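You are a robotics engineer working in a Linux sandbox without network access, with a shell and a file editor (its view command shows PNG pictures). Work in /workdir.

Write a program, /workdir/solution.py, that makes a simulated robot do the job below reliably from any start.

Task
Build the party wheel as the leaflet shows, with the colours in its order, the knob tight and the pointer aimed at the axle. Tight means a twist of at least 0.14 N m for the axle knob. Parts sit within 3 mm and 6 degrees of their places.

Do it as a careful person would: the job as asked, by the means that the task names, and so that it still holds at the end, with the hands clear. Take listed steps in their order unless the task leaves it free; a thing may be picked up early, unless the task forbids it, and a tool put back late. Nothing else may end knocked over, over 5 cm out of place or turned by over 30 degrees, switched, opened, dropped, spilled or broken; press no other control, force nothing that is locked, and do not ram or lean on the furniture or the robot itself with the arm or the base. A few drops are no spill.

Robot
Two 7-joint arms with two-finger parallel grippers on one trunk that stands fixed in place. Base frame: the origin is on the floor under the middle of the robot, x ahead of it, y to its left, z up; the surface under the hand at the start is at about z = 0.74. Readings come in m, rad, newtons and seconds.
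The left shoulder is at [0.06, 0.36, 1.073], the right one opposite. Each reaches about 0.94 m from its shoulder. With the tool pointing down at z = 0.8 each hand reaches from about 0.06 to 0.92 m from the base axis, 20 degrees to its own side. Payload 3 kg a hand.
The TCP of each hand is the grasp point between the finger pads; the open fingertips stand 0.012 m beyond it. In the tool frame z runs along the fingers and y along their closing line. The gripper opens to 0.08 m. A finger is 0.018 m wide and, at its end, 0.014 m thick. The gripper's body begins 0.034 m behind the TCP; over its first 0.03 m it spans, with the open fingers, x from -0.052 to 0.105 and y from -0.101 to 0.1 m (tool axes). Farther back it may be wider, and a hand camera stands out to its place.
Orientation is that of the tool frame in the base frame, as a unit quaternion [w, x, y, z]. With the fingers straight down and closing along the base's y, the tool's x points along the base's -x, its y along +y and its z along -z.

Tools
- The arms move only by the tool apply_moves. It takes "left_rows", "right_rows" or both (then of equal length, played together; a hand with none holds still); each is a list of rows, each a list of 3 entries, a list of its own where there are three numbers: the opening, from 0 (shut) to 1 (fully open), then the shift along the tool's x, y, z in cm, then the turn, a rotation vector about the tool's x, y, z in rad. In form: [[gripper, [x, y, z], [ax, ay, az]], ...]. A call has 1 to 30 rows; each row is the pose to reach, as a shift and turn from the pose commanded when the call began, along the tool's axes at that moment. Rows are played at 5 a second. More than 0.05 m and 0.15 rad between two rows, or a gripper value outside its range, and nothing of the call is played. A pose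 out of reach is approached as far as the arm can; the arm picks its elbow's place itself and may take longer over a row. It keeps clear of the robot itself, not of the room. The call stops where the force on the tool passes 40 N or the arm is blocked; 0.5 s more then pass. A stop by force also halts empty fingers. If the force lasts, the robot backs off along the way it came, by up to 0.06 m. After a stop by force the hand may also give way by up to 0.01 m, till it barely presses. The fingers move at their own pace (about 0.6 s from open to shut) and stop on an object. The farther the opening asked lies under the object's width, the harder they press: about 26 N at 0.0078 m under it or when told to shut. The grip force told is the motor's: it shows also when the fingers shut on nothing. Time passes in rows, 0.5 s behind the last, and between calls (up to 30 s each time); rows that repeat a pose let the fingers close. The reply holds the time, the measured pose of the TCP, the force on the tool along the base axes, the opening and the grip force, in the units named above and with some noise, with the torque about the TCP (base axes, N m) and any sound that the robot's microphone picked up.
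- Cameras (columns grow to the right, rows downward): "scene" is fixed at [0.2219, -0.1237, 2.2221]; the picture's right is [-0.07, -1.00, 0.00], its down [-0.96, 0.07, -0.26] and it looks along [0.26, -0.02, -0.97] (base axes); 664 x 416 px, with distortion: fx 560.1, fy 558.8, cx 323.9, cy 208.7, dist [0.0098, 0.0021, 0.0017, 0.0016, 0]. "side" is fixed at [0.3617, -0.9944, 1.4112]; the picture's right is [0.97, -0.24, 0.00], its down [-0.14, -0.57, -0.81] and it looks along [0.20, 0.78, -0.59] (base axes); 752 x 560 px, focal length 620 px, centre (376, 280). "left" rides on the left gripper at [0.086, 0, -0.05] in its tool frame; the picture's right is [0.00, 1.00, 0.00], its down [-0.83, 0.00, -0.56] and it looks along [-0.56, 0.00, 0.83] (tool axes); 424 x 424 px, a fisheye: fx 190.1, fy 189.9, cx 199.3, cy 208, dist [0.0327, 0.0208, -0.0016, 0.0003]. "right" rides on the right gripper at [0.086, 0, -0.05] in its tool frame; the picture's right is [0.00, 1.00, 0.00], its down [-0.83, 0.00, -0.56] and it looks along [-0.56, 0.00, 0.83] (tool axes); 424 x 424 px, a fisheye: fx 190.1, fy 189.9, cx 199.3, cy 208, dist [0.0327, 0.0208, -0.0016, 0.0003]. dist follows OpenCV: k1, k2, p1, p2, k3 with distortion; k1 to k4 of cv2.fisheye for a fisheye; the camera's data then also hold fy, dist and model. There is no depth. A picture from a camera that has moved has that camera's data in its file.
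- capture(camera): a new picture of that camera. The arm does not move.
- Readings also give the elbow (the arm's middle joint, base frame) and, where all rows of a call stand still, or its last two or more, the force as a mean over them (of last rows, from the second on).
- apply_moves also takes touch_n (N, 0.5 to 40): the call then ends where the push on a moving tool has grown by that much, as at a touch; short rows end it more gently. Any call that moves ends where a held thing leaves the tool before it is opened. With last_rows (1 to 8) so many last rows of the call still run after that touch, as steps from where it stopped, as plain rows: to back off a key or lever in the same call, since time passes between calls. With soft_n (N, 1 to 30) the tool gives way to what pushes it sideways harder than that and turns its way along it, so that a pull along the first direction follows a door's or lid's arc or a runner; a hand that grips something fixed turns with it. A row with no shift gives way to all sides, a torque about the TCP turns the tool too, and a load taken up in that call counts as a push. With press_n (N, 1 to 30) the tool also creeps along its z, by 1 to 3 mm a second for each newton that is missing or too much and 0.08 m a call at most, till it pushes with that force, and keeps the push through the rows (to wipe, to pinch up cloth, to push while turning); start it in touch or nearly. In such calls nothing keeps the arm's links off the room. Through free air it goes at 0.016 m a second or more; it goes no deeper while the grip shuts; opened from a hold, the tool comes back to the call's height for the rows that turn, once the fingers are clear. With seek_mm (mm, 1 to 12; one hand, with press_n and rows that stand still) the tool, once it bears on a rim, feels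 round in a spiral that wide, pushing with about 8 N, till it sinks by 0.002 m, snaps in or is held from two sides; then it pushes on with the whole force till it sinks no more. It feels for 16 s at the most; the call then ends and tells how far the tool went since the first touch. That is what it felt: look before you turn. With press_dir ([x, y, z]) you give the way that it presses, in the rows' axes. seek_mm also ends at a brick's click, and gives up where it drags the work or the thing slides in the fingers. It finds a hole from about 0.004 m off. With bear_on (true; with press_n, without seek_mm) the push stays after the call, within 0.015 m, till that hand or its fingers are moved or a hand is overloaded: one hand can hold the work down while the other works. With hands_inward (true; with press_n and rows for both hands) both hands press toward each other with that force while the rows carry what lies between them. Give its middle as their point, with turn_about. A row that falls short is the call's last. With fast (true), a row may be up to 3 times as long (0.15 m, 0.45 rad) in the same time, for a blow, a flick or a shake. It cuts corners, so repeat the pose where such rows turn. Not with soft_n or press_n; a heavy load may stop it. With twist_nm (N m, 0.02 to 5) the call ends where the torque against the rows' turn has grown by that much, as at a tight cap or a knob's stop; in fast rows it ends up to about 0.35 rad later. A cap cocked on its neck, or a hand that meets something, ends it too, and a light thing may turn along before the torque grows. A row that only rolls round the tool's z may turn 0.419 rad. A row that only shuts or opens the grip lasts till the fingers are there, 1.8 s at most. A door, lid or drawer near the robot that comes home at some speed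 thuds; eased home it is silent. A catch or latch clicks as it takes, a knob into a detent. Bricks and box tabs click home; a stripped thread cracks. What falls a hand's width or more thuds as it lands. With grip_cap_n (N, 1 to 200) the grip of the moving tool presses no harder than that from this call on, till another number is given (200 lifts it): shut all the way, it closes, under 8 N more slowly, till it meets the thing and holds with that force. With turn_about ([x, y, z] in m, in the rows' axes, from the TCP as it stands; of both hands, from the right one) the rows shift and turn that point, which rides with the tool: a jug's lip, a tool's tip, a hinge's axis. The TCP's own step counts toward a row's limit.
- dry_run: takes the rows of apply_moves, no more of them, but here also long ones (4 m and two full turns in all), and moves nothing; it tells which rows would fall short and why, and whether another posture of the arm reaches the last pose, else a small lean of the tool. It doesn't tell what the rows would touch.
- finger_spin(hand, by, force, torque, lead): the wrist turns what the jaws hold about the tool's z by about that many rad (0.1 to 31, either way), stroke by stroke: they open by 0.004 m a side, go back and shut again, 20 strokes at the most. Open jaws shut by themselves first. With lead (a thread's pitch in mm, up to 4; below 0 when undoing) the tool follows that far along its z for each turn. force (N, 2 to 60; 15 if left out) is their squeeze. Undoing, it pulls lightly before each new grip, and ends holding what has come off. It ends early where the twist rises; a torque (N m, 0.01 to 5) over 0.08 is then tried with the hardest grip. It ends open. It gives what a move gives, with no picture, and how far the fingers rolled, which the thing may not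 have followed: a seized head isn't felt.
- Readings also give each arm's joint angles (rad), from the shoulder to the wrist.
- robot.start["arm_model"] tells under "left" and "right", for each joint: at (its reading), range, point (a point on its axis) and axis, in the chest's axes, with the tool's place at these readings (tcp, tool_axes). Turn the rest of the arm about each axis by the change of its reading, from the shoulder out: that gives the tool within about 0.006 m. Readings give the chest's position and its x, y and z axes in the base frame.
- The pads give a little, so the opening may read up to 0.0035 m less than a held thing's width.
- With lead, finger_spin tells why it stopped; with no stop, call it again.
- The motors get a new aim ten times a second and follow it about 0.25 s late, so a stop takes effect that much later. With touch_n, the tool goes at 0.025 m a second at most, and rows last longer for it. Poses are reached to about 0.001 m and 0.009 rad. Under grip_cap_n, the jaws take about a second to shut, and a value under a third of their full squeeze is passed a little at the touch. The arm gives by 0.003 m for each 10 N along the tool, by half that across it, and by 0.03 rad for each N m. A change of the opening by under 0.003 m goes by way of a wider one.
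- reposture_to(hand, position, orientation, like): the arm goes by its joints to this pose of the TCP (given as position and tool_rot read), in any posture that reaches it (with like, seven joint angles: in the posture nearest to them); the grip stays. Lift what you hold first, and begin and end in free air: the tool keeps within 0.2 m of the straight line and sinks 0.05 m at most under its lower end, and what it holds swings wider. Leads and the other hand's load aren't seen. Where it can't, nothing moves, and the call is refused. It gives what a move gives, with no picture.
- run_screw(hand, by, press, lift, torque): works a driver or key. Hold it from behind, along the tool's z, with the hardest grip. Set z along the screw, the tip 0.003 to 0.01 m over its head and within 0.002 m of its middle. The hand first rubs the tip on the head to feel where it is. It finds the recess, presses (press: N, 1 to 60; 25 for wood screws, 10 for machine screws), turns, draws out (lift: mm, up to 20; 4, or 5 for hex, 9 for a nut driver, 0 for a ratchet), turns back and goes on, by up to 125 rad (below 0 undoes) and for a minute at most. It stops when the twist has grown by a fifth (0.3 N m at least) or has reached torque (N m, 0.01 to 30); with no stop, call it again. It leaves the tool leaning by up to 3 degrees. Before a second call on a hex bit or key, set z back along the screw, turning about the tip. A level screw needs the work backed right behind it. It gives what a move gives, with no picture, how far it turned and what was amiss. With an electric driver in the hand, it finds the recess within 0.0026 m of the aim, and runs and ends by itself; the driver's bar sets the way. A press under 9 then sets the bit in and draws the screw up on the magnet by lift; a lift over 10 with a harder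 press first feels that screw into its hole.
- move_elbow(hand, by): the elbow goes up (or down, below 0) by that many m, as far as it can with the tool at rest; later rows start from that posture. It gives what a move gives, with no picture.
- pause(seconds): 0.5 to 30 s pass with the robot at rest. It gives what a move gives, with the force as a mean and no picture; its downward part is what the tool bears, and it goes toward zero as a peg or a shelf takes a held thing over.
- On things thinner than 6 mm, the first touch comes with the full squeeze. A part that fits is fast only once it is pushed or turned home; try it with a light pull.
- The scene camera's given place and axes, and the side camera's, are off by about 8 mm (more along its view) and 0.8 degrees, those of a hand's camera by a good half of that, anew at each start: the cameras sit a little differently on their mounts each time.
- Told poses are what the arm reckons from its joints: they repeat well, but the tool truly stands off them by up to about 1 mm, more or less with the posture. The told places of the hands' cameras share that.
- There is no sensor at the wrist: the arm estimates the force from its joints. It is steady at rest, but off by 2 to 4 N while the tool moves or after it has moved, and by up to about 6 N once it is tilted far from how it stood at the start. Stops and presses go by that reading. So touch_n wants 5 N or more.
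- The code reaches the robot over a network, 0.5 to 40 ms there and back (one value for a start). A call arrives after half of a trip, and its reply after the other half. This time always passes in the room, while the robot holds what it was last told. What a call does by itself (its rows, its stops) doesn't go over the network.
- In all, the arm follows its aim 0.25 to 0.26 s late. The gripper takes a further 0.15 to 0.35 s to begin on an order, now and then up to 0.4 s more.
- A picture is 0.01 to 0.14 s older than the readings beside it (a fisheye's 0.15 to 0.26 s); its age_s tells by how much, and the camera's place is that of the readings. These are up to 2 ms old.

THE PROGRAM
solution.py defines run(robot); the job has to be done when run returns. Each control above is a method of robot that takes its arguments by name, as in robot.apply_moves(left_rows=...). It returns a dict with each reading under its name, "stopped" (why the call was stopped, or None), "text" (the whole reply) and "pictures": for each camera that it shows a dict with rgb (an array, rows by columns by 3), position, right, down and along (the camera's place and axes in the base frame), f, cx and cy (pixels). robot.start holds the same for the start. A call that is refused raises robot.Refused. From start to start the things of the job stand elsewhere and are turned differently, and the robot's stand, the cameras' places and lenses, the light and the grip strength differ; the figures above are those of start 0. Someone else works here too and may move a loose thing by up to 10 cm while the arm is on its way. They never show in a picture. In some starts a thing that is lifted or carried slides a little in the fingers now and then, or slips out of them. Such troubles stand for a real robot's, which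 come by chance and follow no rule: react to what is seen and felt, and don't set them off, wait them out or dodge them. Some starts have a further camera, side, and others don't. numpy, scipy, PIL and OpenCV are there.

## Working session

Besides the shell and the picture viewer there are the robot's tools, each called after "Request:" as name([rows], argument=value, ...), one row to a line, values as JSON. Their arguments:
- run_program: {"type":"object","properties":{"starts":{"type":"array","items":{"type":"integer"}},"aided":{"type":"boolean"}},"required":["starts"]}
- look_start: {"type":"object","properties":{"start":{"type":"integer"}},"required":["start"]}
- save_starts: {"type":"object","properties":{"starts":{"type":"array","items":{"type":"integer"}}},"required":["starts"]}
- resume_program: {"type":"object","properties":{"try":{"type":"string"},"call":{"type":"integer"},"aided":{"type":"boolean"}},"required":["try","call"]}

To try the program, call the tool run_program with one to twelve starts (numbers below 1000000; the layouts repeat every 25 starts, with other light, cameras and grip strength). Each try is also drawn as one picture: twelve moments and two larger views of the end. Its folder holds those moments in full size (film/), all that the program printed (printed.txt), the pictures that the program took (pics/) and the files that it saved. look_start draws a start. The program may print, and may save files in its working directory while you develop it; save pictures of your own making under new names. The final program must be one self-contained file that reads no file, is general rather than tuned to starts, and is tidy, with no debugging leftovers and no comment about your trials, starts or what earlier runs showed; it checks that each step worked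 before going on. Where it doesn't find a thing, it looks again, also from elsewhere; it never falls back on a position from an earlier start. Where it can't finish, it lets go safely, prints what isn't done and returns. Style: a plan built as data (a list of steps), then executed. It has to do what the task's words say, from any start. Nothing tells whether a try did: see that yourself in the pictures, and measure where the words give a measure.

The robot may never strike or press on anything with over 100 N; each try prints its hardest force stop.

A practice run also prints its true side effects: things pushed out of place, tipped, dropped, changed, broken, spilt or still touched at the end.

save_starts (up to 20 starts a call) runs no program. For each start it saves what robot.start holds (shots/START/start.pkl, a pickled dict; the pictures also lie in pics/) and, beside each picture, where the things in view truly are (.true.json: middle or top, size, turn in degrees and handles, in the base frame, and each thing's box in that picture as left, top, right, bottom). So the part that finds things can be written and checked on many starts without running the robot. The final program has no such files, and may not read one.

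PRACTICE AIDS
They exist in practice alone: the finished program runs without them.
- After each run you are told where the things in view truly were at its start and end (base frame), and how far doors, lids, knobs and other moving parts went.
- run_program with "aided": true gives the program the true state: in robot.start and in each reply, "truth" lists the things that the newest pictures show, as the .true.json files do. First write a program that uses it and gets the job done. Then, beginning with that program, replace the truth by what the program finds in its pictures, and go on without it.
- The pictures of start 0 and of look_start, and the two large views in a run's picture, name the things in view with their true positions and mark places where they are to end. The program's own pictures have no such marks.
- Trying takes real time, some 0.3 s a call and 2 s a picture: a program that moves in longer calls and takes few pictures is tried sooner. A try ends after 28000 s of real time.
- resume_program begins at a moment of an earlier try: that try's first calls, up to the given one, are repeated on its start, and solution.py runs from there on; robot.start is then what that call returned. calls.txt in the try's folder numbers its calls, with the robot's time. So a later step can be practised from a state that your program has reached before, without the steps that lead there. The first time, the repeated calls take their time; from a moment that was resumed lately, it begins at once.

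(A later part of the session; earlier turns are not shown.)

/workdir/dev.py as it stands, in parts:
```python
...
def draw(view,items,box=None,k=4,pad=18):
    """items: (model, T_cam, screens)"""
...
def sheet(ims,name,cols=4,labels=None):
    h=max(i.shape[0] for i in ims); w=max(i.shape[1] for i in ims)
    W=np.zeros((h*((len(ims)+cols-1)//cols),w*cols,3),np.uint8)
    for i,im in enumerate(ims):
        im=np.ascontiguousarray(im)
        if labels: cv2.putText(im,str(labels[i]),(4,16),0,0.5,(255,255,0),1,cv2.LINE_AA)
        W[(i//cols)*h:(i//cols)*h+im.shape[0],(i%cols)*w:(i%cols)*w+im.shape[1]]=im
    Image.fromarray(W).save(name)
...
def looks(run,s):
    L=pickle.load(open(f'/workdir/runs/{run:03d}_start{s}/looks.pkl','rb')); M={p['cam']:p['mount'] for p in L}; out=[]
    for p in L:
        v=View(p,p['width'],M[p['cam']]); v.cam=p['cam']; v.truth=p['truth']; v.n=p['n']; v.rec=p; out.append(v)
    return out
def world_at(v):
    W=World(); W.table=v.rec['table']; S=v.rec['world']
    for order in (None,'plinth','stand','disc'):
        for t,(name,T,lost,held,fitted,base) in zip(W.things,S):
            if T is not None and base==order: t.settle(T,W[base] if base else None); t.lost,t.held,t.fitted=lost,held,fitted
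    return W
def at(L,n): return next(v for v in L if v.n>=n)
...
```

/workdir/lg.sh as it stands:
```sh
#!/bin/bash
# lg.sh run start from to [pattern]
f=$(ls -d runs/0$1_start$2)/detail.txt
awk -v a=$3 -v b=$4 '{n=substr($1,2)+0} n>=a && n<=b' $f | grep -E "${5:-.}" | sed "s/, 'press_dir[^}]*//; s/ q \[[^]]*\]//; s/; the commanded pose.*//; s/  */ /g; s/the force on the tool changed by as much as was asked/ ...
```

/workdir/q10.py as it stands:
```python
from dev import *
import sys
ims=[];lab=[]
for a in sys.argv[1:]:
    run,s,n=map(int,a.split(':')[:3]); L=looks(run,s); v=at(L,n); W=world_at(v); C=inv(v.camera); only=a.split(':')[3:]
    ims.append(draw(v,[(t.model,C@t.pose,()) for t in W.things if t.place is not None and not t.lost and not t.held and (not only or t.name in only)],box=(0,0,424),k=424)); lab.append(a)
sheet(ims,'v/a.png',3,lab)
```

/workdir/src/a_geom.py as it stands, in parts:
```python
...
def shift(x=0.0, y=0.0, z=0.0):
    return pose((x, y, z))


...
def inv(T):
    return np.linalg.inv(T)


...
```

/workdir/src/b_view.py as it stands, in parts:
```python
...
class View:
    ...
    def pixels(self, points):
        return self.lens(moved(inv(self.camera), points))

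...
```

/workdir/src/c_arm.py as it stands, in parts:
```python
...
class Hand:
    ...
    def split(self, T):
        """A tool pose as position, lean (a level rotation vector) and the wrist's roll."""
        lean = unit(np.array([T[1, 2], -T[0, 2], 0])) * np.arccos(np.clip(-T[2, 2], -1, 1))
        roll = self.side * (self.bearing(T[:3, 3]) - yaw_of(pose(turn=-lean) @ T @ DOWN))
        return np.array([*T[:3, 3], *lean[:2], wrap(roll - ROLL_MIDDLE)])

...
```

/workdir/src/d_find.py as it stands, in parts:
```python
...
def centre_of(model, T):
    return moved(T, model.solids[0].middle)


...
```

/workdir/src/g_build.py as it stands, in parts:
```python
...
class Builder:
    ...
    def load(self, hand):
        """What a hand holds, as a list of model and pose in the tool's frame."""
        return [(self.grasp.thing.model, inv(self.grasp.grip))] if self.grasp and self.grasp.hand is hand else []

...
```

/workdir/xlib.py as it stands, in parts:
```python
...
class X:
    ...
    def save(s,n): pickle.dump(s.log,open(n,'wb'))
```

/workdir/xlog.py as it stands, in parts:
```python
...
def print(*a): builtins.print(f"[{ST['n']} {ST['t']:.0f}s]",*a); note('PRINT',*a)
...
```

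Request:
run_program(starts=[162,153,159,168,171,173], aided=true)

```text
start 162: the program ran to its end; ended at 1372 s after 553 calls; force stops 0; side effects: none; picture: runs/022_start162/film.png
truly, at the start (base frame, m): wheel plinth middle [0.553, -0.06, 0.78], turned -89.0 degrees; bearing ring middle [0.72, 0.084, 0.745], turned -104.0 degrees; wheel disc middle [0.583, 0.269, 0.758], turned 86.0 degrees; red wedge middle [0.673, -0.247, 0.751], turned 5.0 degrees; wheel peg middle [0.935, 0.28, 0.756], turned 17.0 degrees; yellow wedge middle [0.438, -0.319, 0.751], turned -59.0 degrees; wheel peg middle [0.598, 0.104, 0.756], turned 14.0 degrees; blue wedge middle [0.607, -0.4, 0.751], turned 1.0 degrees; wheel peg middle [0.681, 0.138, 0.756], turned 176.0 degrees; orange wedge middle [0.516, -0.506, 0.751], turned 91.0 degrees; wheel peg middle [0.75, 0.005, 0.756], turned 179.0 degrees; green wedge middle [0.778, -0.558, 0.751], turned -101.0 degrees; wheel peg middle [0.836, 0.274, 0.756], turned -20.0 degrees; purple wedge middle [0.614, -0.549, 0.751], turned -170.0 degrees; wheel peg middle [0.903, 0.389, 0.756], turned -117.0 degrees; hub washer middle [0.413, -0.113, 0.744], turned 51.0 degrees
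truly, at the end (base frame, m): wheel plinth middle [0.667, 0.098, 0.78], turned -104.0 degrees; bearing ring middle [0.673, 0.127, 0.763], turned -132.0 degrees; wheel disc middle [0.674, 0.128, 0.786], turned 3.0 degrees; red wedge middle [0.63, 0.15, 0.788], turned -116.0 degrees; wheel peg middle [0.92, 0.279, 0.746], turned 93.0 degrees; yellow wedge middle [0.633, 0.1, 0.788], turned -56.0 degrees; wheel peg middle [0.716, 0.21, 0.793], turned 17.0 degrees; blue wedge middle [0.677, 0.08, 0.788], turned 3.0 degrees; wheel peg middle [0.624, 0.205, 0.793], turned 135.0 degrees; orange wedge middle [0.719, 0.106, 0.788], turned 63.0 degrees; wheel peg middle [0.725, 0.051, 0.793], turned 121.0 degrees; green wedge middle [0.715, 0.155, 0.788], turned 122.0 degrees; wheel peg middle [0.583, 0.122, 0.793], turned -106.0 degrees; purple wedge middle [0.671, 0.176, 0.788], turned -177.0 degrees; wheel peg middle [0.633, 0.045, 0.793], turned -69.0 degrees; hub washer middle [0.413, -0.113, 0.744], turned 51.0 degrees
[159 284s] wedges into the disc: the green wedge slipped out of the fingers
[160 285s] wedges into the disc: the right arm stopped: stopped in row 2 (right hand): the held thing left the tool; the commanded pose is now the measured one
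[163 292s] found green wedge [ 778.  -558.2    0. ] tilt 0 err[ 0.  -0.2 -0.1] tilt 0
[165 298s] moved green wedge 59 err[-1.3  0.2 -0.1] tilt 0
[203 355s] found peg [684.1 138.3   0. ] tilt 0 err[3.1 0.3 0.3] tilt 0
[292 504s] sits peg True 0.38/1.2 0.36/1.5 0.47/0.9 0.48/0.9 err[ 0.6 -0.9  0.8] tilt 0
[292 504s] tow peg
[341 635s] found peg [652.1 -31.7   5.8] tilt 90 err[ 23.2  60.5 -48.2] tilt 0
[341 635s] haul disc
[357 683s] found peg [ 520.5 -206.5   27.7] tilt 81 err[  4.5 -41.1 -22.6] tilt 0
[357 683s] tow peg
[369 726s] found peg [ 509.2 -115.6   29.2] tilt 19 err[-21.2  52.5  -8.4] tilt 0
[369 726s] tow peg
[382 781s] found peg [ 479.7 -116.7   31.6] tilt 15 err[-6.8 32.8 -5.6] tilt 0
[388 810s] pegs into the rim: the fingers did not close on the peg as they should
[395 827s] found peg [463.5 -89.5  32.1] tilt 13 err[ 24.5 -16.7  -5. ] tilt 0
[401 858s] pegs into the rim: the fingers did not close on the peg as they should
[408 876s] found peg [ 508.8 -107.1   50.5] tilt 117 err[ 23.7  58.5 -10.1] tilt 0
[408 876s] haul disc
[424 939s] found peg [520.6  29.4  24. ] tilt 18 err[ 24.6 -14.9 -13.5] tilt 0
[424 939s] tow peg
[436 993s] found peg [555.1   2.3  45.8] tilt 100 err[ 25.   55.9 -10. ] tilt 0
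[436 993s] haul disc
[452 1057s] found peg [640.5  86.4  45.9] tilt 92 err[23.8 49.5 -7.7] tilt 0
[452 1057s] tow peg
[480 1168s] found peg [592.6 108.2  19.3] tilt 28 err[ 17.3 -22.2 -19.2] tilt 0
[481 1203s] tow peg
[496 1259s] pegs into the rim: the right arm fell short
[506 1312s] pegs into the rim: the right arm fell short
[516 1365s] pegs into the rim: the right arm fell short
[516 1365s] Stopped: the right arm fell short. Not done: pegs into the rim; washer onto the axle; knob screwed tight; post into the socket; pointer onto the post.
[517 1372s] cpu 664

start 153: the program ran to its end; ended at 1360 s after 530 calls; force stops 0; side effects: none; picture: runs/022_start153/film.png
truly, at the start (base frame, m): wheel plinth middle [0.56, -0.113, 0.78], turned 78.0 degrees; bearing ring middle [0.917, 0.169, 0.745], turned -170.0 degrees; wheel disc middle [0.572, 0.151, 0.758], turned 1.0 degrees; red wedge middle [0.598, -0.32, 0.751], turned 140.0 degrees; wheel peg middle [0.684, 0.284, 0.756], turned -39.0 degrees; yellow wedge middle [0.485, -0.482, 0.751], turned -117.0 degrees; wheel peg middle [0.52, 0.312, 0.756], turned -61.0 degrees; blue wedge middle [0.704, -0.518, 0.751], turned -83.0 degrees; wheel peg middle [0.704, -0.036, 0.756], turned 83.0 degrees; orange wedge middle [0.38, -0.21, 0.751], turned 90.0 degrees; wheel peg middle [0.682, 0.011, 0.756], turned -44.0 degrees; green wedge middle [0.865, -0.52, 0.751], turned 144.0 degrees; wheel peg middle [0.712, 0.023, 0.756], turned -83.0 degrees; purple wedge middle [0.675, -0.661, 0.751], turned -156.0 degrees; wheel peg middle [0.702, 0.12, 0.756], turned 86.0 degrees; hub washer middle [0.806, -0.12, 0.744], turned 87.0 degrees
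truly, at the end (base frame, m): wheel plinth middle [0.66, -0.353, 0.78], turned 83.0 degrees; bearing ring middle [0.656, -0.384, 0.763], turned -118.0 degrees; wheel disc middle [0.655, -0.383, 0.786], turned -39.0 degrees; red wedge middle [0.703, -0.391, 0.788], turned 81.0 degrees; wheel peg middle [0.57, -0.415, 0.793], turned -104.0 degrees; yellow wedge middle [0.686, -0.346, 0.788], turned 141.0 degrees; wheel peg middle [0.727, -0.441, 0.793], turned -160.0 degrees; blue wedge middle [0.636, -0.338, 0.791], turned -162.0 degrees; wheel peg middle [0.67, -0.292, 0.793], turned 93.0 degrees; orange wedge middle [0.607, -0.375, 0.788], turned -99.0 degrees; wheel peg middle [0.641, -0.474, 0.793], turned -23.0 degrees; green wedge middle [0.625, -0.421, 0.788], turned -39.0 degrees; wheel peg middle [0.741, -0.35, 0.793], turned -90.0 degrees; purple wedge middle [0.672, -0.428, 0.788], turned 21.0 degrees; wheel peg middle [0.584, -0.325, 0.793], turned 65.0 degrees; hub washer middle [0.655, -0.383, 0.808], turned 138.0 degrees
[205 364s] sits peg True 0.39/1.4 0.30/6.1 0.49/0.7 0.49/0.8 err[0.6 0.1 0.9] tilt 0
[373 819s] sits pointer False 0.42/3.4 0.42/3.7 0.42/3.4 0.41/3.6 0.41/3.1 0.41/3.3 
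[373 819s] pointer onto the post: the pointer does not sit right
[391 882s] found pointer [553.4 -51.8  22.1] tilt 14 
[392 916s] tow pointer
[406 958s] found pointer [637.7 -59.1   6.9] tilt 32 
[406 958s] tow pointer
[408 984s] moved pointer 158 
[413 999s] found pointer [480.3 -98.3   0. ] tilt 0 
[414 1020s] haul knob
[442 1095s] found pointer [ 525.7 -151.2    0. ] tilt 0 
[442 1095s] haul knob
[470 1204s] found pointer [ 549.2 -249.6    0. ] tilt 0 
[470 1204s] haul knob
[498 1312s] found pointer [ 592.3 -310.9   -0.9] tilt 36 
[498 1312s] pointer onto the post: no hand can bring the pointer to its place
[500 1345s] found pointer [ 768.1 -225.5    0. ] tilt 0 
[502 1354s] Stopped: the parts keep moving. Not done: pointer onto the post.
[504 1360s] cpu 509

start 159: the program ran to its end; ended at 862 s after 402 calls; force stops 0; side effects: none; picture: runs/022_start159/film.png
truly, at the start (base frame, m): wheel plinth middle [0.522, -0.096, 0.78], turned -84.0 degrees; bearing ring middle [0.719, -0.201, 0.745], turned 14.0 degrees; wheel disc middle [0.575, 0.206, 0.758], turned -13.0 degrees; red wedge middle [0.868, -0.387, 0.751], turned -139.0 degrees; wheel peg middle [0.739, 0.35, 0.756], turned -78.0 degrees; yellow wedge middle [0.593, -0.299, 0.751], turned -78.0 degrees; wheel peg middle [0.843, 0.042, 0.756], turned -89.0 degrees; blue wedge middle [0.687, -0.357, 0.751], turned -106.0 degrees; wheel peg middle [0.823, 0.257, 0.756], turned 98.0 degrees; orange wedge middle [0.498, -0.368, 0.751], turned -104.0 degrees; wheel peg middle [0.889, 0.269, 0.756], turned 55.0 degrees; green wedge middle [0.814, -0.556, 0.751], turned -22.0 degrees; wheel peg middle [0.725, 0.004, 0.756], turned 162.0 degrees; purple wedge middle [0.402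, -0.53, 0.751], turned -66.0 degrees; wheel peg middle [0.895, 0.228, 0.756], turned 150.0 degrees; hub washer middle [0.776, -0.026, 0.744], turned -10.0 degrees
truly, at the end (base frame, m): wheel plinth middle [0.522, -0.097, 0.78], turned -84.0 degrees; bearing ring middle [0.52, -0.067, 0.763], turned -9.0 degrees; wheel disc middle [0.519, -0.067, 0.786], turned -25.0 degrees; red wedge middle [0.471, -0.07, 0.788], turned -86.0 degrees; wheel peg middle [0.602, -0.106, 0.793], turned -104.0 degrees; yellow wedge middle [0.499, -0.11, 0.788], turned -25.0 degrees; wheel peg middle [0.436, -0.027, 0.793], turned -5.0 degrees; blue wedge middle [0.547, -0.106, 0.788], turned 35.0 degrees; wheel peg middle [0.595, -0.014, 0.793], turned 10.0 degrees; orange wedge middle [0.567, -0.063, 0.788], turned 94.0 degrees; wheel peg middle [0.527, -0.158, 0.793], turned 105.0 degrees; green wedge middle [0.54, -0.022, 0.788], turned 155.0 degrees; wheel peg middle [0.512, 0.025, 0.793], turned -178.0 degrees; purple wedge middle [0.492, -0.028, 0.788], turned -145.0 degrees; wheel peg middle [0.444, -0.119, 0.793], turned -145.0 degrees; hub washer middle [0.519, -0.066, 0.808], turned -111.0 degrees
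[24 63s] moved ring 61 err[ 1.3 -0.1  0. ] tilt 0
[31 75s] ring onto the axle: the right arm stopped: stopped in row 4 (right hand): the held thing left the tool; the commanded pose is now the measured one
[31 75s] ring onto the axle: the ring slipped out of the fingers
[34 80s] found ring [ 764.8 -235.2    0. ] tilt 0 err[-0.2 -0.2  0. ] tilt 0
[224 406s] slid peg 3.1 err[-1.8 -1.1 -1.5] tilt 2 vs 4
[233 422s] sits peg True 0.51/0.8 0.51/0.8 0.44/1.1 0.43/1.2 err[-1.8 -1.2  0.8] tilt 0
[285 510s] sits peg True 0.48/0.5 0.37/1.6 0.54/0.2 0.54/0.2 err[-1.6 -1.1  0.8] tilt 0
[304 544s] sits peg True 0.48/0.8 0.48/0.7 0.49/0.1 0.49/0.1 err[-1.2 -0.6  0.8] tilt 0
[379 856s] The party wheel is built.
[381 862s] cpu 120

start 168: the program ran to its end; ended at 879 s after 408 calls; force stops 0; side effects: none; picture: runs/022_start168/film.png
truly, at the start (base frame, m): wheel plinth middle [0.487, -0.233, 0.78], turned -140.0 degrees; bearing ring middle [0.869, 0.136, 0.745], turned -83.0 degrees; wheel disc middle [0.588, 0.106, 0.758], turned 74.0 degrees; red wedge middle [0.684, -0.313, 0.751], turned 90.0 degrees; wheel peg middle [0.689, 0.257, 0.756], turned -94.0 degrees; yellow wedge middle [0.447, -0.438, 0.751], turned 37.0 degrees; wheel peg middle [0.796, -0.043, 0.756], turned 12.0 degrees; blue wedge middle [0.405, -0.563, 0.751], turned 99.0 degrees; wheel peg middle [0.735, 0.19, 0.756], turned 172.0 degrees; orange wedge middle [0.559, -0.501, 0.751], turned -122.0 degrees; wheel peg middle [0.832, 0.078, 0.756], turned -136.0 degrees; green wedge middle [0.739, -0.416, 0.751], turned -56.0 degrees; wheel peg middle [0.78, -0.16, 0.756], turned -46.0 degrees; purple wedge middle [0.869, -0.511, 0.751], turned -96.0 degrees; wheel peg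 middle [0.738, 0.102, 0.746], turned 89.0 degrees; hub washer middle [0.68, -0.132, 0.744], turned 136.0 degrees
truly, at the end (base frame, m): wheel plinth middle [0.486, -0.234, 0.78], turned -140.0 degrees; bearing ring middle [0.51, -0.214, 0.763], turned -58.0 degrees; wheel disc middle [0.51, -0.215, 0.786], turned 41.0 degrees; red wedge middle [0.478, -0.178, 0.788], turned -139.0 degrees; wheel peg middle [0.528, -0.305, 0.793], turned 111.0 degrees; yellow wedge middle [0.462, -0.224, 0.788], turned -79.0 degrees; wheel peg middle [0.579, -0.154, 0.793], turned -81.0 degrees; blue wedge middle [0.495, -0.261, 0.788], turned -19.0 degrees; wheel peg middle [0.597, -0.244, 0.793], turned -7.0 degrees; orange wedge middle [0.541, -0.251, 0.788], turned 42.0 degrees; wheel peg middle [0.422, -0.185, 0.793], turned -127.0 degrees; green wedge middle [0.557, -0.206, 0.788], turned 102.0 degrees; wheel peg middle [0.44, -0.276, 0.793], turned -64.0 degrees; purple wedge middle [0.525, -0.169, 0.788], turned 161.0 degrees; wheel peg middle [0.492, -0.124, 0.793], turned 84.0 degrees; hub washer middle [0.509, -0.214, 0.808], turned 118.0 degrees
[188 355s] sits peg True 0.46/2.9 0.45/3.1 0.49/0.6 0.49/0.7 err[-1.3 -0.4  0.8] tilt 0
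[197 371s] slid peg 2.3 err[ 1.   1.2 -0.8] tilt 0 vs 1
[245 460s] sits peg True 0.38/1.7 0.50/2.6 0.47/2.3 0.47/2.3 0.44/1.9 0.44/1.9 err[-0.5  1.8 -0.2] tilt 7
[252 472s] pegs into the rim: the peg slipped out of the fingers
[253 472s] pegs into the rim: the left arm stopped: stopped in row 1 (left hand): the held thing left the tool; the commanded pose is now the measured one
[256 475s] found peg [735.  190.4   0. ] tilt 0 err[-0.  -0.6  0.3] tilt 0
[356 822s] tow pointer
[367 844s] found pointer [ 767.1 -350.2    0. ] tilt 0 
[386 874s] The party wheel is built.
[388 879s] cpu 129

start 171: the program ran to its end; ended at 862 s after 412 calls; force stops 0; side effects: none; picture: runs/022_start171/film.png
truly, at the start (base frame, m): wheel plinth middle [0.592, -0.024, 0.78], turned 98.0 degrees; bearing ring middle [0.869, 0.058, 0.745], turned 26.0 degrees; wheel disc middle [0.556, 0.32, 0.758], turned -156.0 degrees; red wedge middle [0.671, -0.312, 0.751], turned 154.0 degrees; wheel peg middle [0.765, 0.22, 0.756], turned 7.0 degrees; yellow wedge middle [0.55, -0.55, 0.751], turned -114.0 degrees; wheel peg middle [0.782, 0.053, 0.756], turned 69.0 degrees; blue wedge middle [0.851, -0.411, 0.751], turned 63.0 degrees; wheel peg middle [0.715, 0.11, 0.756], turned -29.0 degrees; orange wedge middle [0.522, -0.394, 0.751], turned 77.0 degrees; wheel peg middle [0.938, 0.31, 0.756], turned 173.0 degrees; green wedge middle [0.684, -0.472, 0.751], turned -36.0 degrees; wheel peg middle [0.719, 0.013, 0.756], turned -66.0 degrees; purple wedge middle [0.495, -0.21, 0.751], turned 12.0 degrees; wheel peg middle [0.722, 0.231, 0.756], turned 139.0 degrees; hub washer middle [0.772, 0.117, 0.744], turned 5.0 degrees
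truly, at the end (base frame, m): wheel plinth middle [0.593, -0.024, 0.78], turned 98.0 degrees; bearing ring middle [0.597, -0.054, 0.763], turned 123.0 degrees; wheel disc middle [0.597, -0.054, 0.786], turned 160.0 degrees; red wedge middle [0.645, -0.045, 0.788], turned 101.0 degrees; wheel peg middle [0.683, -0.084, 0.793], turned 1.0 degrees; yellow wedge middle [0.613, -0.007, 0.788], turned 161.0 degrees; wheel peg middle [0.667, 0.006, 0.793], turned 64.0 degrees; blue wedge middle [0.566, -0.016, 0.788], turned -140.0 degrees; wheel peg middle [0.51, -0.023, 0.793], turned -33.0 degrees; orange wedge middle [0.549, -0.063, 0.788], turned -79.0 degrees; wheel peg middle [0.613, -0.144, 0.793], turned -149.0 degrees; green wedge middle [0.581, -0.099, 0.788], turned -20.0 degrees; wheel peg middle [0.58, 0.037, 0.793], turned 18.0 degrees; purple wedge middle [0.629, -0.091, 0.788], turned 41.0 degrees; wheel peg middle [0.527, -0.113, 0.793], turned 103.0 degrees; hub washer middle [0.597, -0.054, 0.808], turned -14.0 degrees
[26 69s] moved ring 61 err[ 0.3 -0.5  0. ] tilt 0
[281 494s] sits peg True 0.41/0.3 0.41/0.2 0.47/0.8 0.46/0.8 err[ 0.7 -1.2  0.9] tilt 0
[370 823s] sits post True 0.07/0.5 0.07/0.4 0.54/0.7 0.54/0.8 
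[389 855s] The party wheel is built.
[391 862s] cpu 133

start 173: the program ran to its end; ended at 857 s after 406 calls; force stops 0; side effects: none; picture: runs/022_start173/film.png
truly, at the start (base frame, m): wheel plinth middle [0.606, -0.205, 0.78], turned -89.0 degrees; bearing ring middle [0.817, -0.263, 0.745], turned -123.0 degrees; wheel disc middle [0.651, 0.103, 0.758], turned -178.0 degrees; red wedge middle [0.494, -0.589, 0.751], turned 160.0 degrees; wheel peg middle [0.715, -0.091, 0.756], turned 116.0 degrees; yellow wedge middle [0.527, -0.403, 0.751], turned -37.0 degrees; wheel peg middle [0.786, 0.054, 0.756], turned 138.0 degrees; blue wedge middle [0.647, -0.41, 0.751], turned -141.0 degrees; wheel peg middle [0.894, 0.241, 0.756], turned -177.0 degrees; orange wedge middle [0.575, -0.775, 0.751], turned -169.0 degrees; wheel peg middle [0.809, -0.081, 0.756], turned 7.0 degrees; green wedge middle [0.728, -0.579, 0.751], turned -107.0 degrees; wheel peg middle [0.885, -0.175, 0.756], turned -108.0 degrees; purple wedge middle [0.611, -0.558, 0.751], turned -122.0 degrees; wheel peg middle [0.562, -0.048, 0.756], turned -9.0 degrees; hub washer middle [0.733, -0.183, 0.744], turned 172.0 degrees
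truly, at the end (base frame, m): wheel plinth middle [0.51, -0.193, 0.78], turned -87.0 degrees; bearing ring middle [0.508, -0.162, 0.763], turned -104.0 degrees; wheel disc middle [0.508, -0.162, 0.786], turned 154.0 degrees; red wedge middle [0.46, -0.165, 0.788], turned -86.0 degrees; wheel peg middle [0.515, -0.253, 0.793], turned 150.0 degrees; yellow wedge middle [0.488, -0.204, 0.788], turned -26.0 degrees; wheel peg middle [0.584, -0.11, 0.793], turned -141.0 degrees; blue wedge middle [0.536, -0.202, 0.788], turned 34.0 degrees; wheel peg middle [0.433, -0.213, 0.793], turned -113.0 degrees; orange wedge middle [0.557, -0.157, 0.788], turned 94.0 degrees; wheel peg middle [0.425, -0.122, 0.793], turned -124.0 degrees; green wedge middle [0.529, -0.118, 0.788], turned 155.0 degrees; wheel peg middle [0.591, -0.201, 0.793], turned 106.0 degrees; purple wedge middle [0.481, -0.121, 0.788], turned -146.0 degrees; wheel peg middle [0.501, -0.07, 0.793], turned 9.0 degrees; hub washer middle [0.508, -0.161, 0.808], turned -177.0 degrees
[31 71s] moved plinth 98 err[ 0.9 -0.5  0. ] tilt 0
[71 136s] slid yellow wedge 2.8 err[ 0.8  0.3 -0.3] tilt 4 vs 2
[108 200s] slid purple wedge 2.9 err[ 0.6 -0.2 -0.9] tilt 3 vs 1
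[283 508s] sits peg True 0.36/1.5 0.36/1.7 0.48/0.3 0.48/0.3 err[-1.1 -0.4  0.9] tilt 0
[343 770s] tow pointer
[354 793s] found pointer [ 790.6 -481.9    0. ] tilt 0 
[385 851s] The party wheel is built.
[387 857s] cpu 126
```

```bash
cd /workdir && W=230 ./lg.sh 22 162 290 312; echo; W=200 ./lg.sh 22 153 328 380
```

```text
[290 500s] look left disc s-1.00 d0.2/0.1 err[ 0.3 -0. 0. ] tilt 0
[291 504s] l 14 [ 551.1 -120.9 127.8] F [-0.3 0.4 1.7] w 80.2 
[292 504s] look left 
[292 504s] SITS peg True 0.38/1.2 0.36/1.5 0.47/0.9 0.48/0.9 err[ 0.6 -0.9 0.8] tilt 0
[292 504s] PRINT sits peg True 0.38/1.2 0.36/1.5 0.47/0.9 0.48/0.9 err[ 0.6 -0.9 0.8] tilt 0
[292 504s] dry left hand would fall short: row 5, 6, 7, 8 (row 5: joint 2, 7 at its end (1 is at the shoulder); short by 0.016 m and 0.105 rad; another posture of the arm reaches the last pose)
[292 504s] dry left hand would fall short: row 5, 6, 7, 8 (row 5: joint 2, 7 at its end (1 is at the shoulder); short by 0.016 m and 0.105 rad; another posture of the arm reaches the last pose)
[292 504s] dry left hand would fall short: row 5, 6, 7 (row 5: joint 2, 7 at its end (1 is at the shoulder); short by 0.016 m and 0.105 rad; another posture of the arm reaches the last pose)
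[292 504s] dry left hand would fall short: row 5, 6, 7, 8 (row 5: joint 2, 7 at its end (1 is at the shoulder); short by 0.016 m and 0.105 rad; another posture of the arm reaches the last pose)
[292 504s] dry left hand would fall short: row 5, 6, 7, 8 (row 5: joint 2, 7 at its end (1 is at the shoulder); short by 0.016 m and 0.105 rad; another posture of the arm reaches the last pose)
[292 504s] dry left hand would fall short: row 5, 6, 7, 8 (row 5: joint 2, 7 at its end (1 is at the shoulder); short by 0.016 m and 0.105 rad; another posture of the arm reaches the last pose)
[292 504s] dry left hand would fall short: row 5, 6, 7, 8 (row 5: joint 2, 7 at its end (1 is at the shoulder); short by 0.016 m and 0.105 rad; another posture of the arm reaches the last pose)
[292 504s] dry left hand would fall short: row 5, 6, 7, 8 (row 5: joint 2, 7 at its end (1 is at the shoulder); short by 0.016 m and 0.105 rad; another posture of the arm reaches the last pose)
[292 504s] CHOOSE tow peg left at [935.5 279.4 0. ] lean 45 roll 178 cost 2.3 slack 0.025 to [845.5 279.4]
[292 504s] PRINT tow peg
[293 517s] l 16 [756.1 118.3 167.2] F [-2.5 -0.2 -3.4] w 80.2 
[294 521s] l 16 [932.7 326.6 97. ] F [-2. -0.2 -2. ] w 80.2 
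[295 521s] look left peg s0.43 d1.2/0.0 err[1.2 0.4 0.3] tilt 0
[296 523s] l 4 [933.2 328. 55.6] F [-3.2 -0.6 -2.8] w 80.2 
[297 525s] l 6 {'touch_n': 6} [934.6 327.2 48.3] F [-3.4 -0.5 3.2] w 79.8 
[298 526s] l 5 {'press_n': 8} [911.7 326.6 40.4] F [-0.9 -0.6 -3.4] w 80.2 
[299 528s] l 4 [911.2 327.2 90.2] F [-2.5 0.2 -2.7] w 80.2 
[300 534s] l 29 [806.4 264.4 200. ] F [-2.3 0.6 -1.2] w 80.2 
[301 534s] look left 
[302 538s] l 13 [813.8 237.8 200.3] F [-1.4 0. -2.2] w 80.2 
[303 538s] look left 
[304 544s] l 25 [807. 279.2 199.7] F [-1. 0.1 -0.2] w 80.2 
[305 544s] look left 
[306 557s] l 17 [449.2 439.2 290.1] F [ 0.3 -0.6 -2.7] w 80.2 
[307 561s] r 16 [ 563.3 -265.4 218.9] F [ 0.6 0. -0.5] w 80.2 
[308 564s] r 16 [682.5 65.1 149.7] F [ 0.1 -0.5 0.6] w 80.2 
[309 564s] look right 
[310 568s] r 10 [704.1 -81.1 149.6] F [ 0.5 -0.1 0.6] w 80.2 
[311 568s] look right 
[312 572s] r 9 [ 598. -183.4 150.3] F [ 0.7 -0.7 0.2] w 80.2 

[328 733s] r finger_spin {'by': 25, 'lead': 1.0, 'torque': 0.22} [ 553.6 -144.8 91.9] F [-0.3 -0.3 -1.6] w 44.6 fingers rolled: 5.445 | strokes: 4 | stopped: the twist at the wrist rose to the torque 
[329 747s] r finger_spin {'by': 25, 'lead': 1.0, 'torque': 0.22} [ 553.8 -145. 92. ] F [ 0.3 -0.3 -0.5] w 44.6 fingers rolled: 0.035 | strokes: 2 | stopped: the twist at the wrist rose to the torque a
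[330 748s] r 1 [ 553.8 -145. 92. ] F [ 0.1 -0.3 -0.7] w 43.7 
[331 750s] r 4 [ 553.5 -145.4 141.7] F [-0.5 -0.7 -1.2] w 43.7 
[332 750s] look right disc s-1.00 d2.5/0.3 err[-0.1 -0.2 0. ] tilt 0
[332 750s] SITS knob True 0.47/0.2 0.47/0.2 
[332 750s] CHOOSE fit_in post right at [ 723.7 -213.1 5. ] lean 0 roll 45 cost 0.1 slack 0.123 to [579.7 -21. ]
[333 755s] r 15 [ 723.3 -213.3 105. ] F [-0.2 1.4 -0.1] w 29.7 
[334 755s] look right stand s0.48 d0.7/0.0 ; post s-1.00 d0.7/0.0 
[335 757s] r 2 [ 723.6 -212.2 90.5] F [-1.6 -0.7 -0.9] w 29.7 
[336 759s] r 8 {'touch_n': 10} [ 723.3 -212.5 54.8] F [-1. -0.1 -0.3] w 29.7 
[337 760s] r 1 [ 723.3 -212.5 54.5] F [-0.1 -0.2 -1.4] w 15.4 
[338 760s] hold post J [ 0.4 0. -0.1] [0. 0.3 0.2] vs 0
[339 762s] r 4 [ 723. -212.3 105.1] F [-1.7 -0.1 -1. ] w 15.4 
[340 765s] r 9 [580.4 -19.1 151.9] F [ 0.6 0.3 -1.1] w 15.4 
[341 765s] look right disc s-1.00 d1.0/-0.3 err[-0.2 1.3 0. ] tilt 0
[341 765s] hold post C [0.1 0.1 0. ] [0. 0.3 0.1] vs 0
[342 770s] r 14 {'touch_n': 8} [580.7 -20.2 85.8] F [-0.6 -1.1 0.5] w 15.4 
[343 770s] look right disc s-1.00 d0.2/0.0 err[-0.2 1.1 0. ] tilt 0
[343 770s] hold post C [ 0.2 -0. 0.1] [0. 0.5 0. ] vs 0
[344 772s] r 2 [578.8 -18.7 84.4] F [ 0.6 -2.2 -1.1] w 15.4 
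[345 773s] r 2 [579.8 -19.9 84.4] F [-0.8 1. 0.5] w 15.4 
[346 774s] r 2 [580.3 -19.2 84.2] F [-1. 0.3 0.9] w 15.4 
[347 776s] r 10 {'touch_n': 6} [580.1 -19. 79.9] F [-1.7 -0.5 -0.2] w 15.4 row 6: TOUCH
[348 778s] r 8 {'touch_n': 6} [580. -19.9 67.3] F [-1.8 -0.8 2.2] w 15.4 row 8: TOUCH
[348 778s] insert True
[349 779s] r 1 [580.1 -19.9 67.3] F [0.8 0.2 1.9] w 29.4 
[350 780s] r 4 [579.8 -20.1 116.9] F [ 1.2 -1.7 -0.6] w 29.4 
[351 780s] look right disc s-1.00 d0.3/-0.1 err[-0.3 1.4 0. ] tilt 0
[351 780s] SITS post True 0.40/0.5 0.39/0.6 
[351 780s] CHOOSE fit_in pointer right at [ 839.8 -414.8 0. ] lean 25 roll 168 cost 2.7 slack 0.081 to [579.8 -19.8]
[352 786s] r 18 [ 838.4 -415.5 66.8] F [-1.2 0.7 -0.6] w 34.5 
[353 786s] look right pointer s0.56 d0.7/-0.2 
[354 788s] r 2 [ 839.5 -415.1 51.5] F [-1.6 -0.2 -0.9] w 34.5 
[355 790s] r 7 {'touch_n': 10} [ 838.8 -415.2 17.5] F [-1.6 -0.4 0.7] w 34.5 
[356 791s] r 1 [ 838.8 -415.2 17.5] F [-3.5 -1. -0.2] w 19.1 
[357 791s] hold pointer J [-0.1 0.1 0.5] [ 0. -0.1 -0.1] vs 1
[358 793s] r 4 [ 839.2 -414.9 66.7] F [-1.2 0.4 -0.5] w 19.1 
[359 798s] r 22 [578.8 -20. 120. ] F [-0.3 0.5 -0.9] w 19.1 
[360 798s] look right disc s-1.00 d0.4/0.2 err[-0.4 1.1 0. ] tilt 0
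[360 798s] hold pointer C [ 0.1 -0. 0. ] [ 0. -0. -0.] vs 0
[361 801s] r 3 {'touch_n': 8} [580.4 -18.5 110.3] F [ 0.1 -1.6 0.4] w 19.1 
[362 801s] look right disc s-1.00 d0.1/-0.0 err[-0.3 0.9 0. ] tilt 0
[362 801s] hold pointer C [ 0.1 -0. -0. ] [ 0.1 -0. -0.1] vs 0
[363 804s] r 2 [579.5 -20.9 108.4] F [0.5 1.9 0.9] w 19.1 
[364 805s] r 2 [579.8 -19.1 109.5] F [-0.2 1. -0.3] w 19.1 
[365 806s] r 2 [579.8 -19.5 108.2] F [ 0.3 0.8 -0.4] w 19.1 
[366 808s] r 9 {'touch_n': 6} [579.8 -18.9 93.6] F [-1. -0.4 3.4] w 19.1 
[366 808s] insert True
[367 809s] r 1 [579.4 -19.1 91.9] F [0.2 1.2 0.5] w 34.0 
[368 810s] r 4 [579.5 -19.8 141.8] F [-1. 0.7 0.2] w 34.0 
[369 810s] look right disc s-1.00 d0.3/0.0 err[-0. 1. 0.] tilt 0
[370 815s] r 14 [579.5 -20.1 165.8] F [-0.3 -0.5 -1.7] w 80.0 
[371 815s] look right 
[372 819s] r 8 [579.2 -20.2 165.5] F [-0.2 -0.1 -0.5] w 80.0 
[373 819s] look right 
[373 819s] SITS pointer False 0.42/3.4 0.42/3.7 0.42/3.4 0.41/3.6 0.41/3.1 0.41/3.3 
[373 819s] PRINT sits pointer False 0.42/3.4 0.42/3.7 0.42/3.4 0.41/3.6 0.41/3.1 0.41/3.3 
[373 819s] PRINT pointer onto the post: the pointer does not sit right
[374 826s] r 23 [553.3 -36.3 199.5] F [-0.5 0.8 -1.3] w 80.0 
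[375 826s] look right 
[376 833s] r 13 [564. 5.2 200. ] F [-0.6 -1.4 -0.6] w 80.0 
[377 833s] look right 
[378 840s] r 25 [601.3 -42. 200.3] F [-0.4 0.5 0.6] w 80.0 
[379 840s] look right 
[380 864s] r 11 [696.5 -72.9 149.3] F [-1.6 1.3 -0.7] w 80.0 
```

```bash
cd /workdir && OMP_NUM_THREADS=1 python q10.py 22:153:362:post:pointer 22:153:364:post:pointer 22:153:369:post:pointer 22:153:371:post:pointer 22:153:373:post:pointer 22:153:376:post:pointer && python -c "
from PIL import Image; im=Image.open('v/a.png'); im.resize((int(im.width*1.25),int(im.height*1.25)),Image.BICUBIC).save('v/a.png')"
```

```text
(no output)
```

View /workdir/v/a.png

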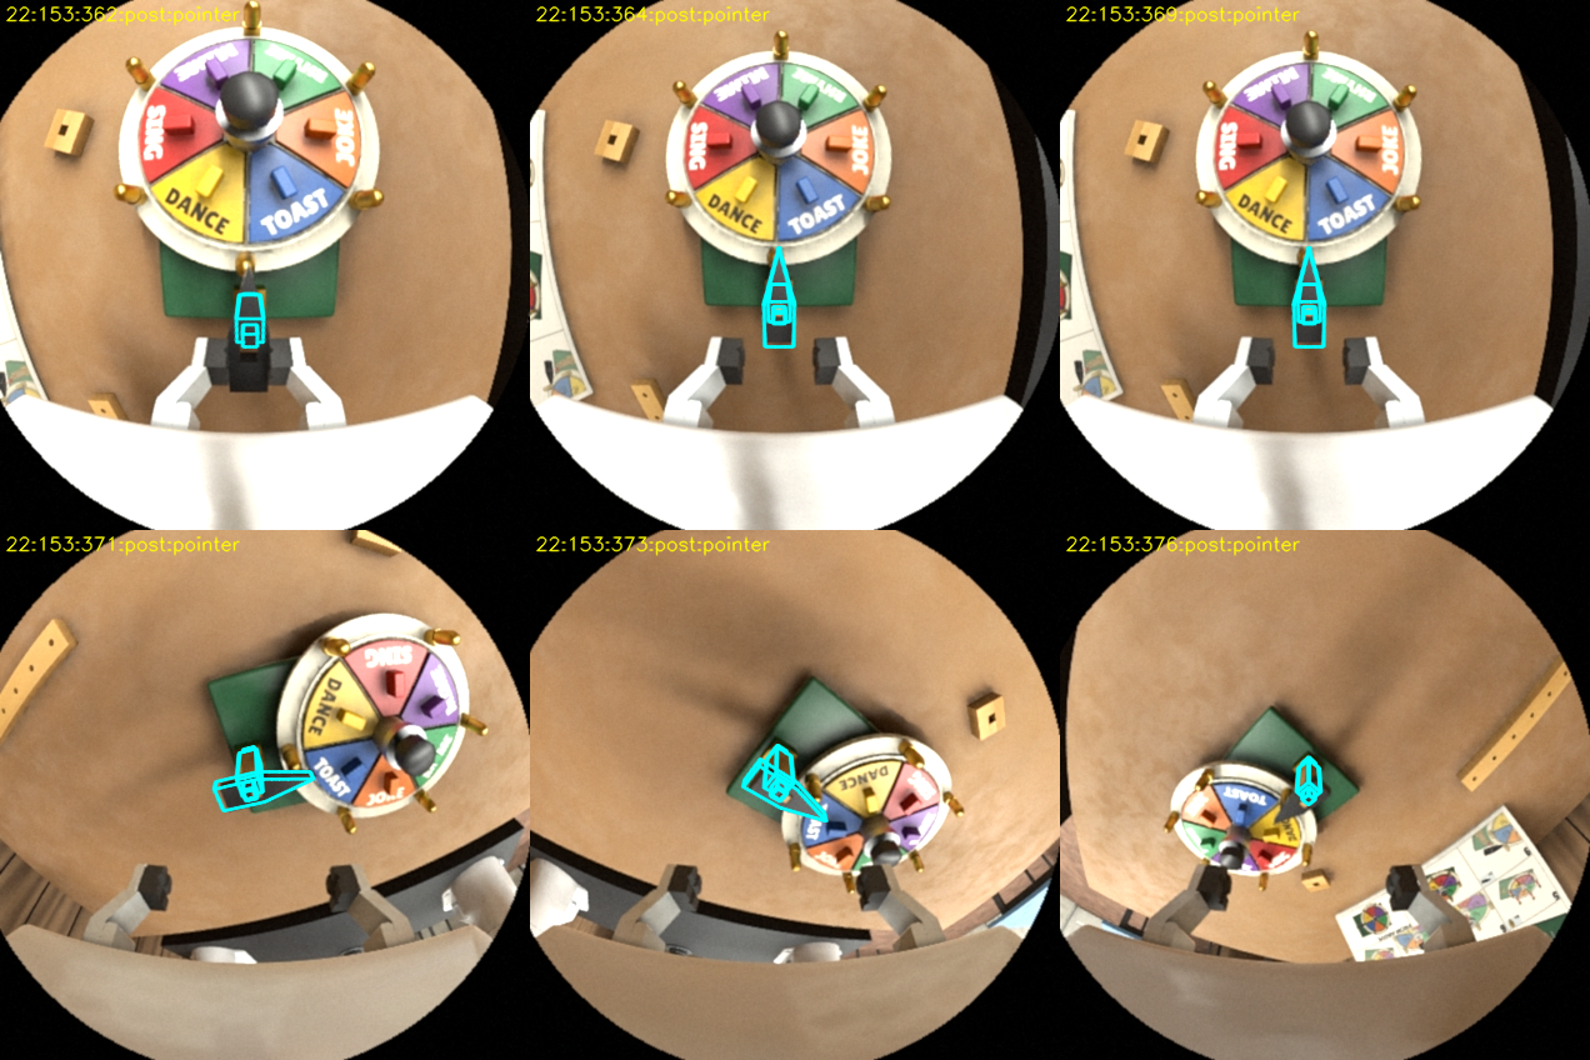

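```bash
cd /workdir && cat > q15.py <<'E'
"""close-ups of a named thing: run:start:n:name[:size]"""
from dev import *
import sys
ims=[];lab=[];LL={}
for a in sys.argv[1:]:
    p=a.split(':'); run,s,n=map(int,p[:3]); L=LL.setdefault((run,s),None) or looks(run,s); LL[run,s]=L; v=at(L,n); W=world_at(v); C=inv(v.camera)
    t=W[p[3]]; size=int(p[4]) if len(p)>4 else 110; c=v.pixels(centre_of(t.model,t.pose)); box=(c[0]-size/2,c[1]-size/2,size)
    im=draw(v,[(t.model,C@t.pose,())],box=box,k=400); raw=draw(v,[(t.model,shift(z=-9),())],box=box,k=400)
    ims+=[raw,im]; lab+=[a,'']
sheet(ims,'v/a.png',4,lab)
E
OMP_NUM_THREADS=1 python q15.py 22:153:369:pointer 22:153:371:pointer 22:153:373:pointer 22:153:351:post 22:159:379:pointer 22:171:389:pointer; grep -h "SITS po\|SITS kn" runs/02[12]*/detail.txt
```

```text
[314 707s]   SITS knob True 0.52/1.7 0.52/1.7 
[332 740s]   SITS post True 0.50/0.6 0.49/0.6 
[350 772s]   SITS pointer True 0.59/0.5 0.59/0.5 
[317 723s]   SITS knob True 0.45/0.7 0.45/0.6 
[338 759s]   SITS post True 0.38/0.7 0.38/0.8 
[362 799s]   SITS pointer True 0.56/0.8 0.56/0.9 
[324 747s]   SITS knob True 0.42/0.6 0.42/0.6 
[345 782s]   SITS post True 0.42/0.6 0.42/0.5 
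[362 809s]   SITS pointer True 0.60/1.0 0.60/1.0 
[383 889s]   SITS knob True 0.50/1.3 0.50/1.3 
[402 930s]   SITS post True 0.31/1.0 0.31/1.4 
[459 1052s]   SITS pointer True 0.45/0.7 0.45/0.8 
[332 750s]   SITS knob True 0.47/0.2 0.47/0.2 
[351 780s]   SITS post True 0.40/0.5 0.39/0.6 
[373 819s]   SITS pointer False 0.42/3.4 0.42/3.7 0.42/3.4 0.41/3.6 0.41/3.1 0.41/3.3 
[346 799s]   SITS knob True 0.42/1.1 0.42/1.1 
[362 828s]   SITS post True 0.47/1.0 0.47/1.0 
[379 856s]   SITS pointer True 0.53/0.5 0.53/0.5 
[333 785s]   SITS knob True 0.40/0.7 0.40/0.7 
[356 822s]   SITS post True 0.50/1.2 0.50/1.4 
[386 874s]   SITS pointer True 0.56/0.7 0.55/0.7 
[338 766s]   SITS knob True 0.50/0.2 0.50/0.2 
[370 823s]   SITS post True 0.07/0.5 0.07/0.4 0.54/0.7 0.54/0.8 
[389 855s]   SITS pointer True 0.58/1.1 0.58/1.2 
[324 741s]   SITS knob True 0.50/1.5 0.50/1.5 
[343 770s]   SITS post True 0.34/0.4 0.34/0.4 
[385 851s]   SITS pointer True 0.64/0.7 0.63/0.7 
```

View /workdir/v/a.png

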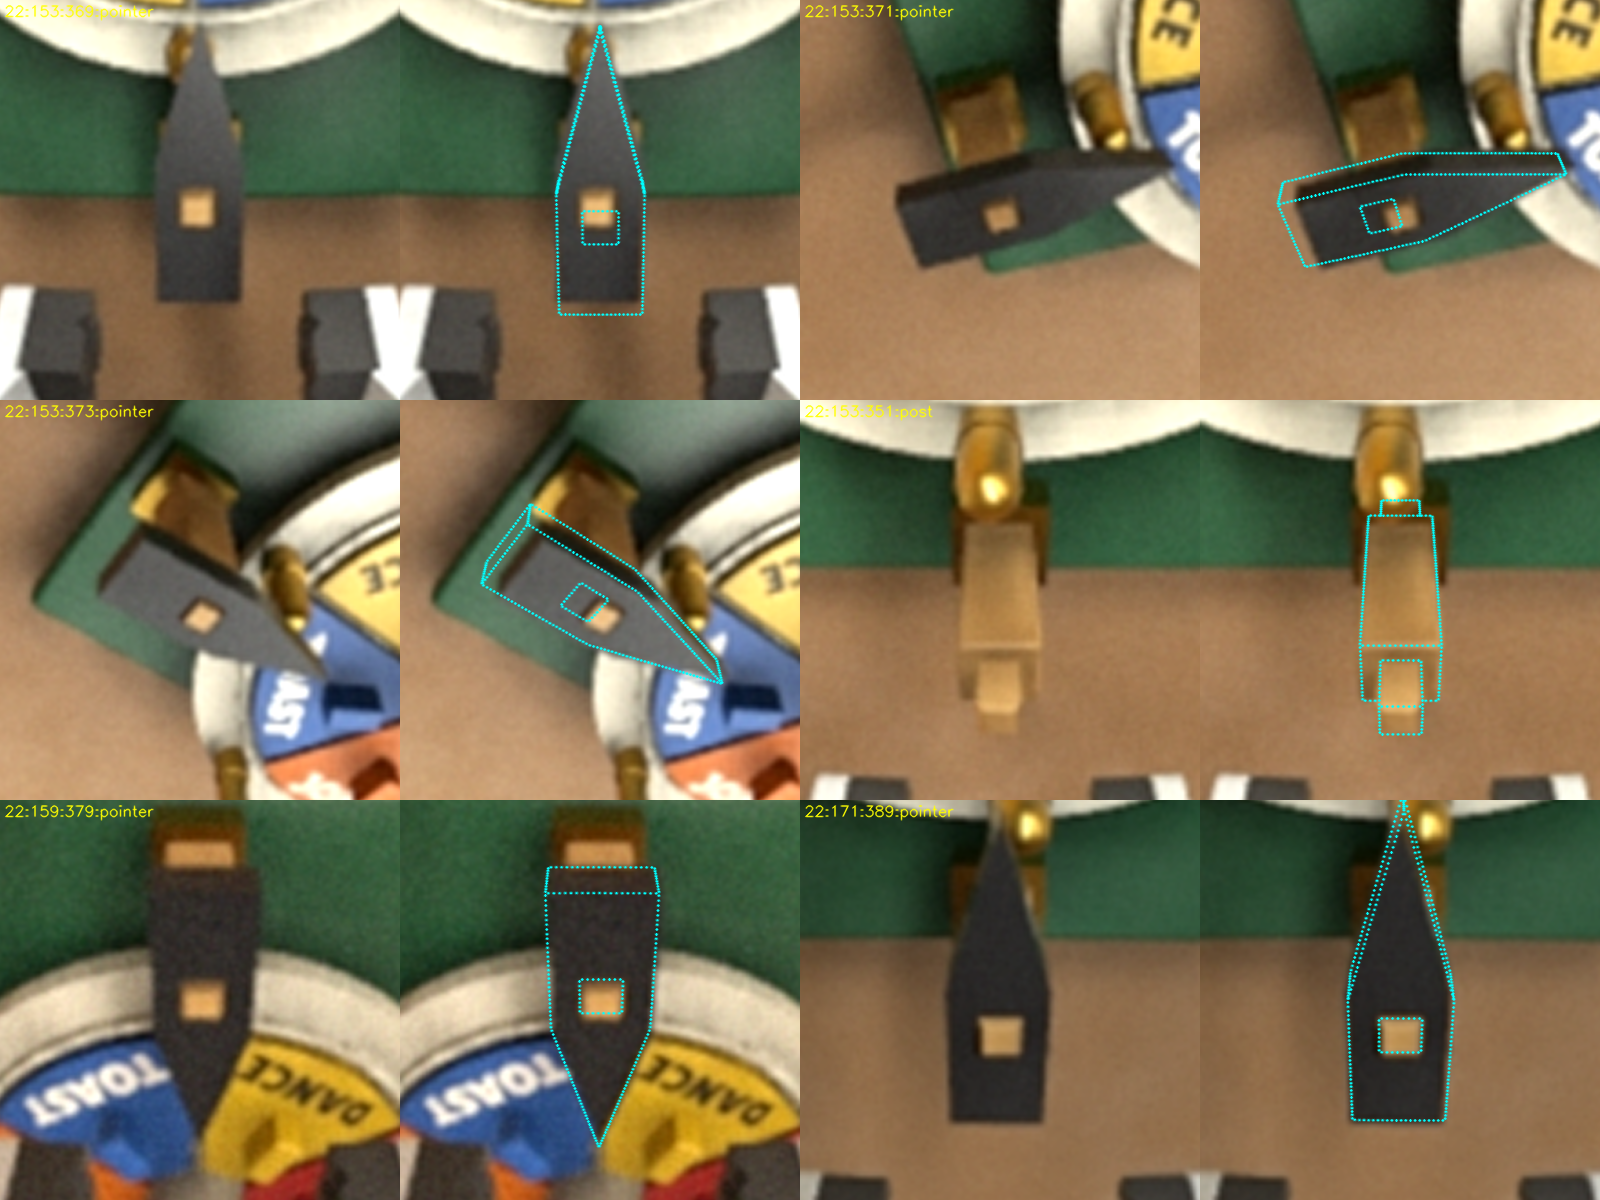

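```bash
cd /workdir && cat > q16.py <<'E'
import pickle,glob,collections
C=collections.Counter()
for f in sorted(glob.glob('runs/02[12]*/looks.pkl')):
    L=pickle.load(open(f,'rb'))
    for p in L:
        for t in p['truth']:
            C[t['name']]+=1
            if ('post' in t['name'] or 'point' in t['name']) and 'stand' not in t['name'] and t['centre'][2]>0.785 and not p['held']: print(f[5:17],p['n'],{k:v for k,v in t.items() if k not in('box',)})
print(C, max(len(p['truth']) for p in L))
E
python q16.py | cut -c1-260; ls runs/022_start153; tail -5 runs/022_start153/printed.txt
```

```text
Counter({'wheel peg': 7178, 'wheel plinth': 1218, 'bearing ring': 1218, 'wheel disc': 1218, 'red wedge': 1218, 'yellow wedge': 1218, 'blue wedge': 1218, 'orange wedge': 1218, 'green wedge': 1218, 'purple wedge': 1218, 'hub washer': 1218, 'pointer post': 73, 'p
calls.txt
detail.txt
film
film.png
looks.pkl
pics
printed.txt
solution.py
[498 1312s] found pointer [ 592.3 -310.9   -0.9] tilt 36 
[498 1312s] pointer onto the post: no hand can bring the pointer to its place
[500 1345s] found pointer [ 768.1 -225.5    0. ] tilt 0 
[502 1354s] Stopped: the parts keep moving. Not done: pointer onto the post.
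[504 1360s] cpu 509
```

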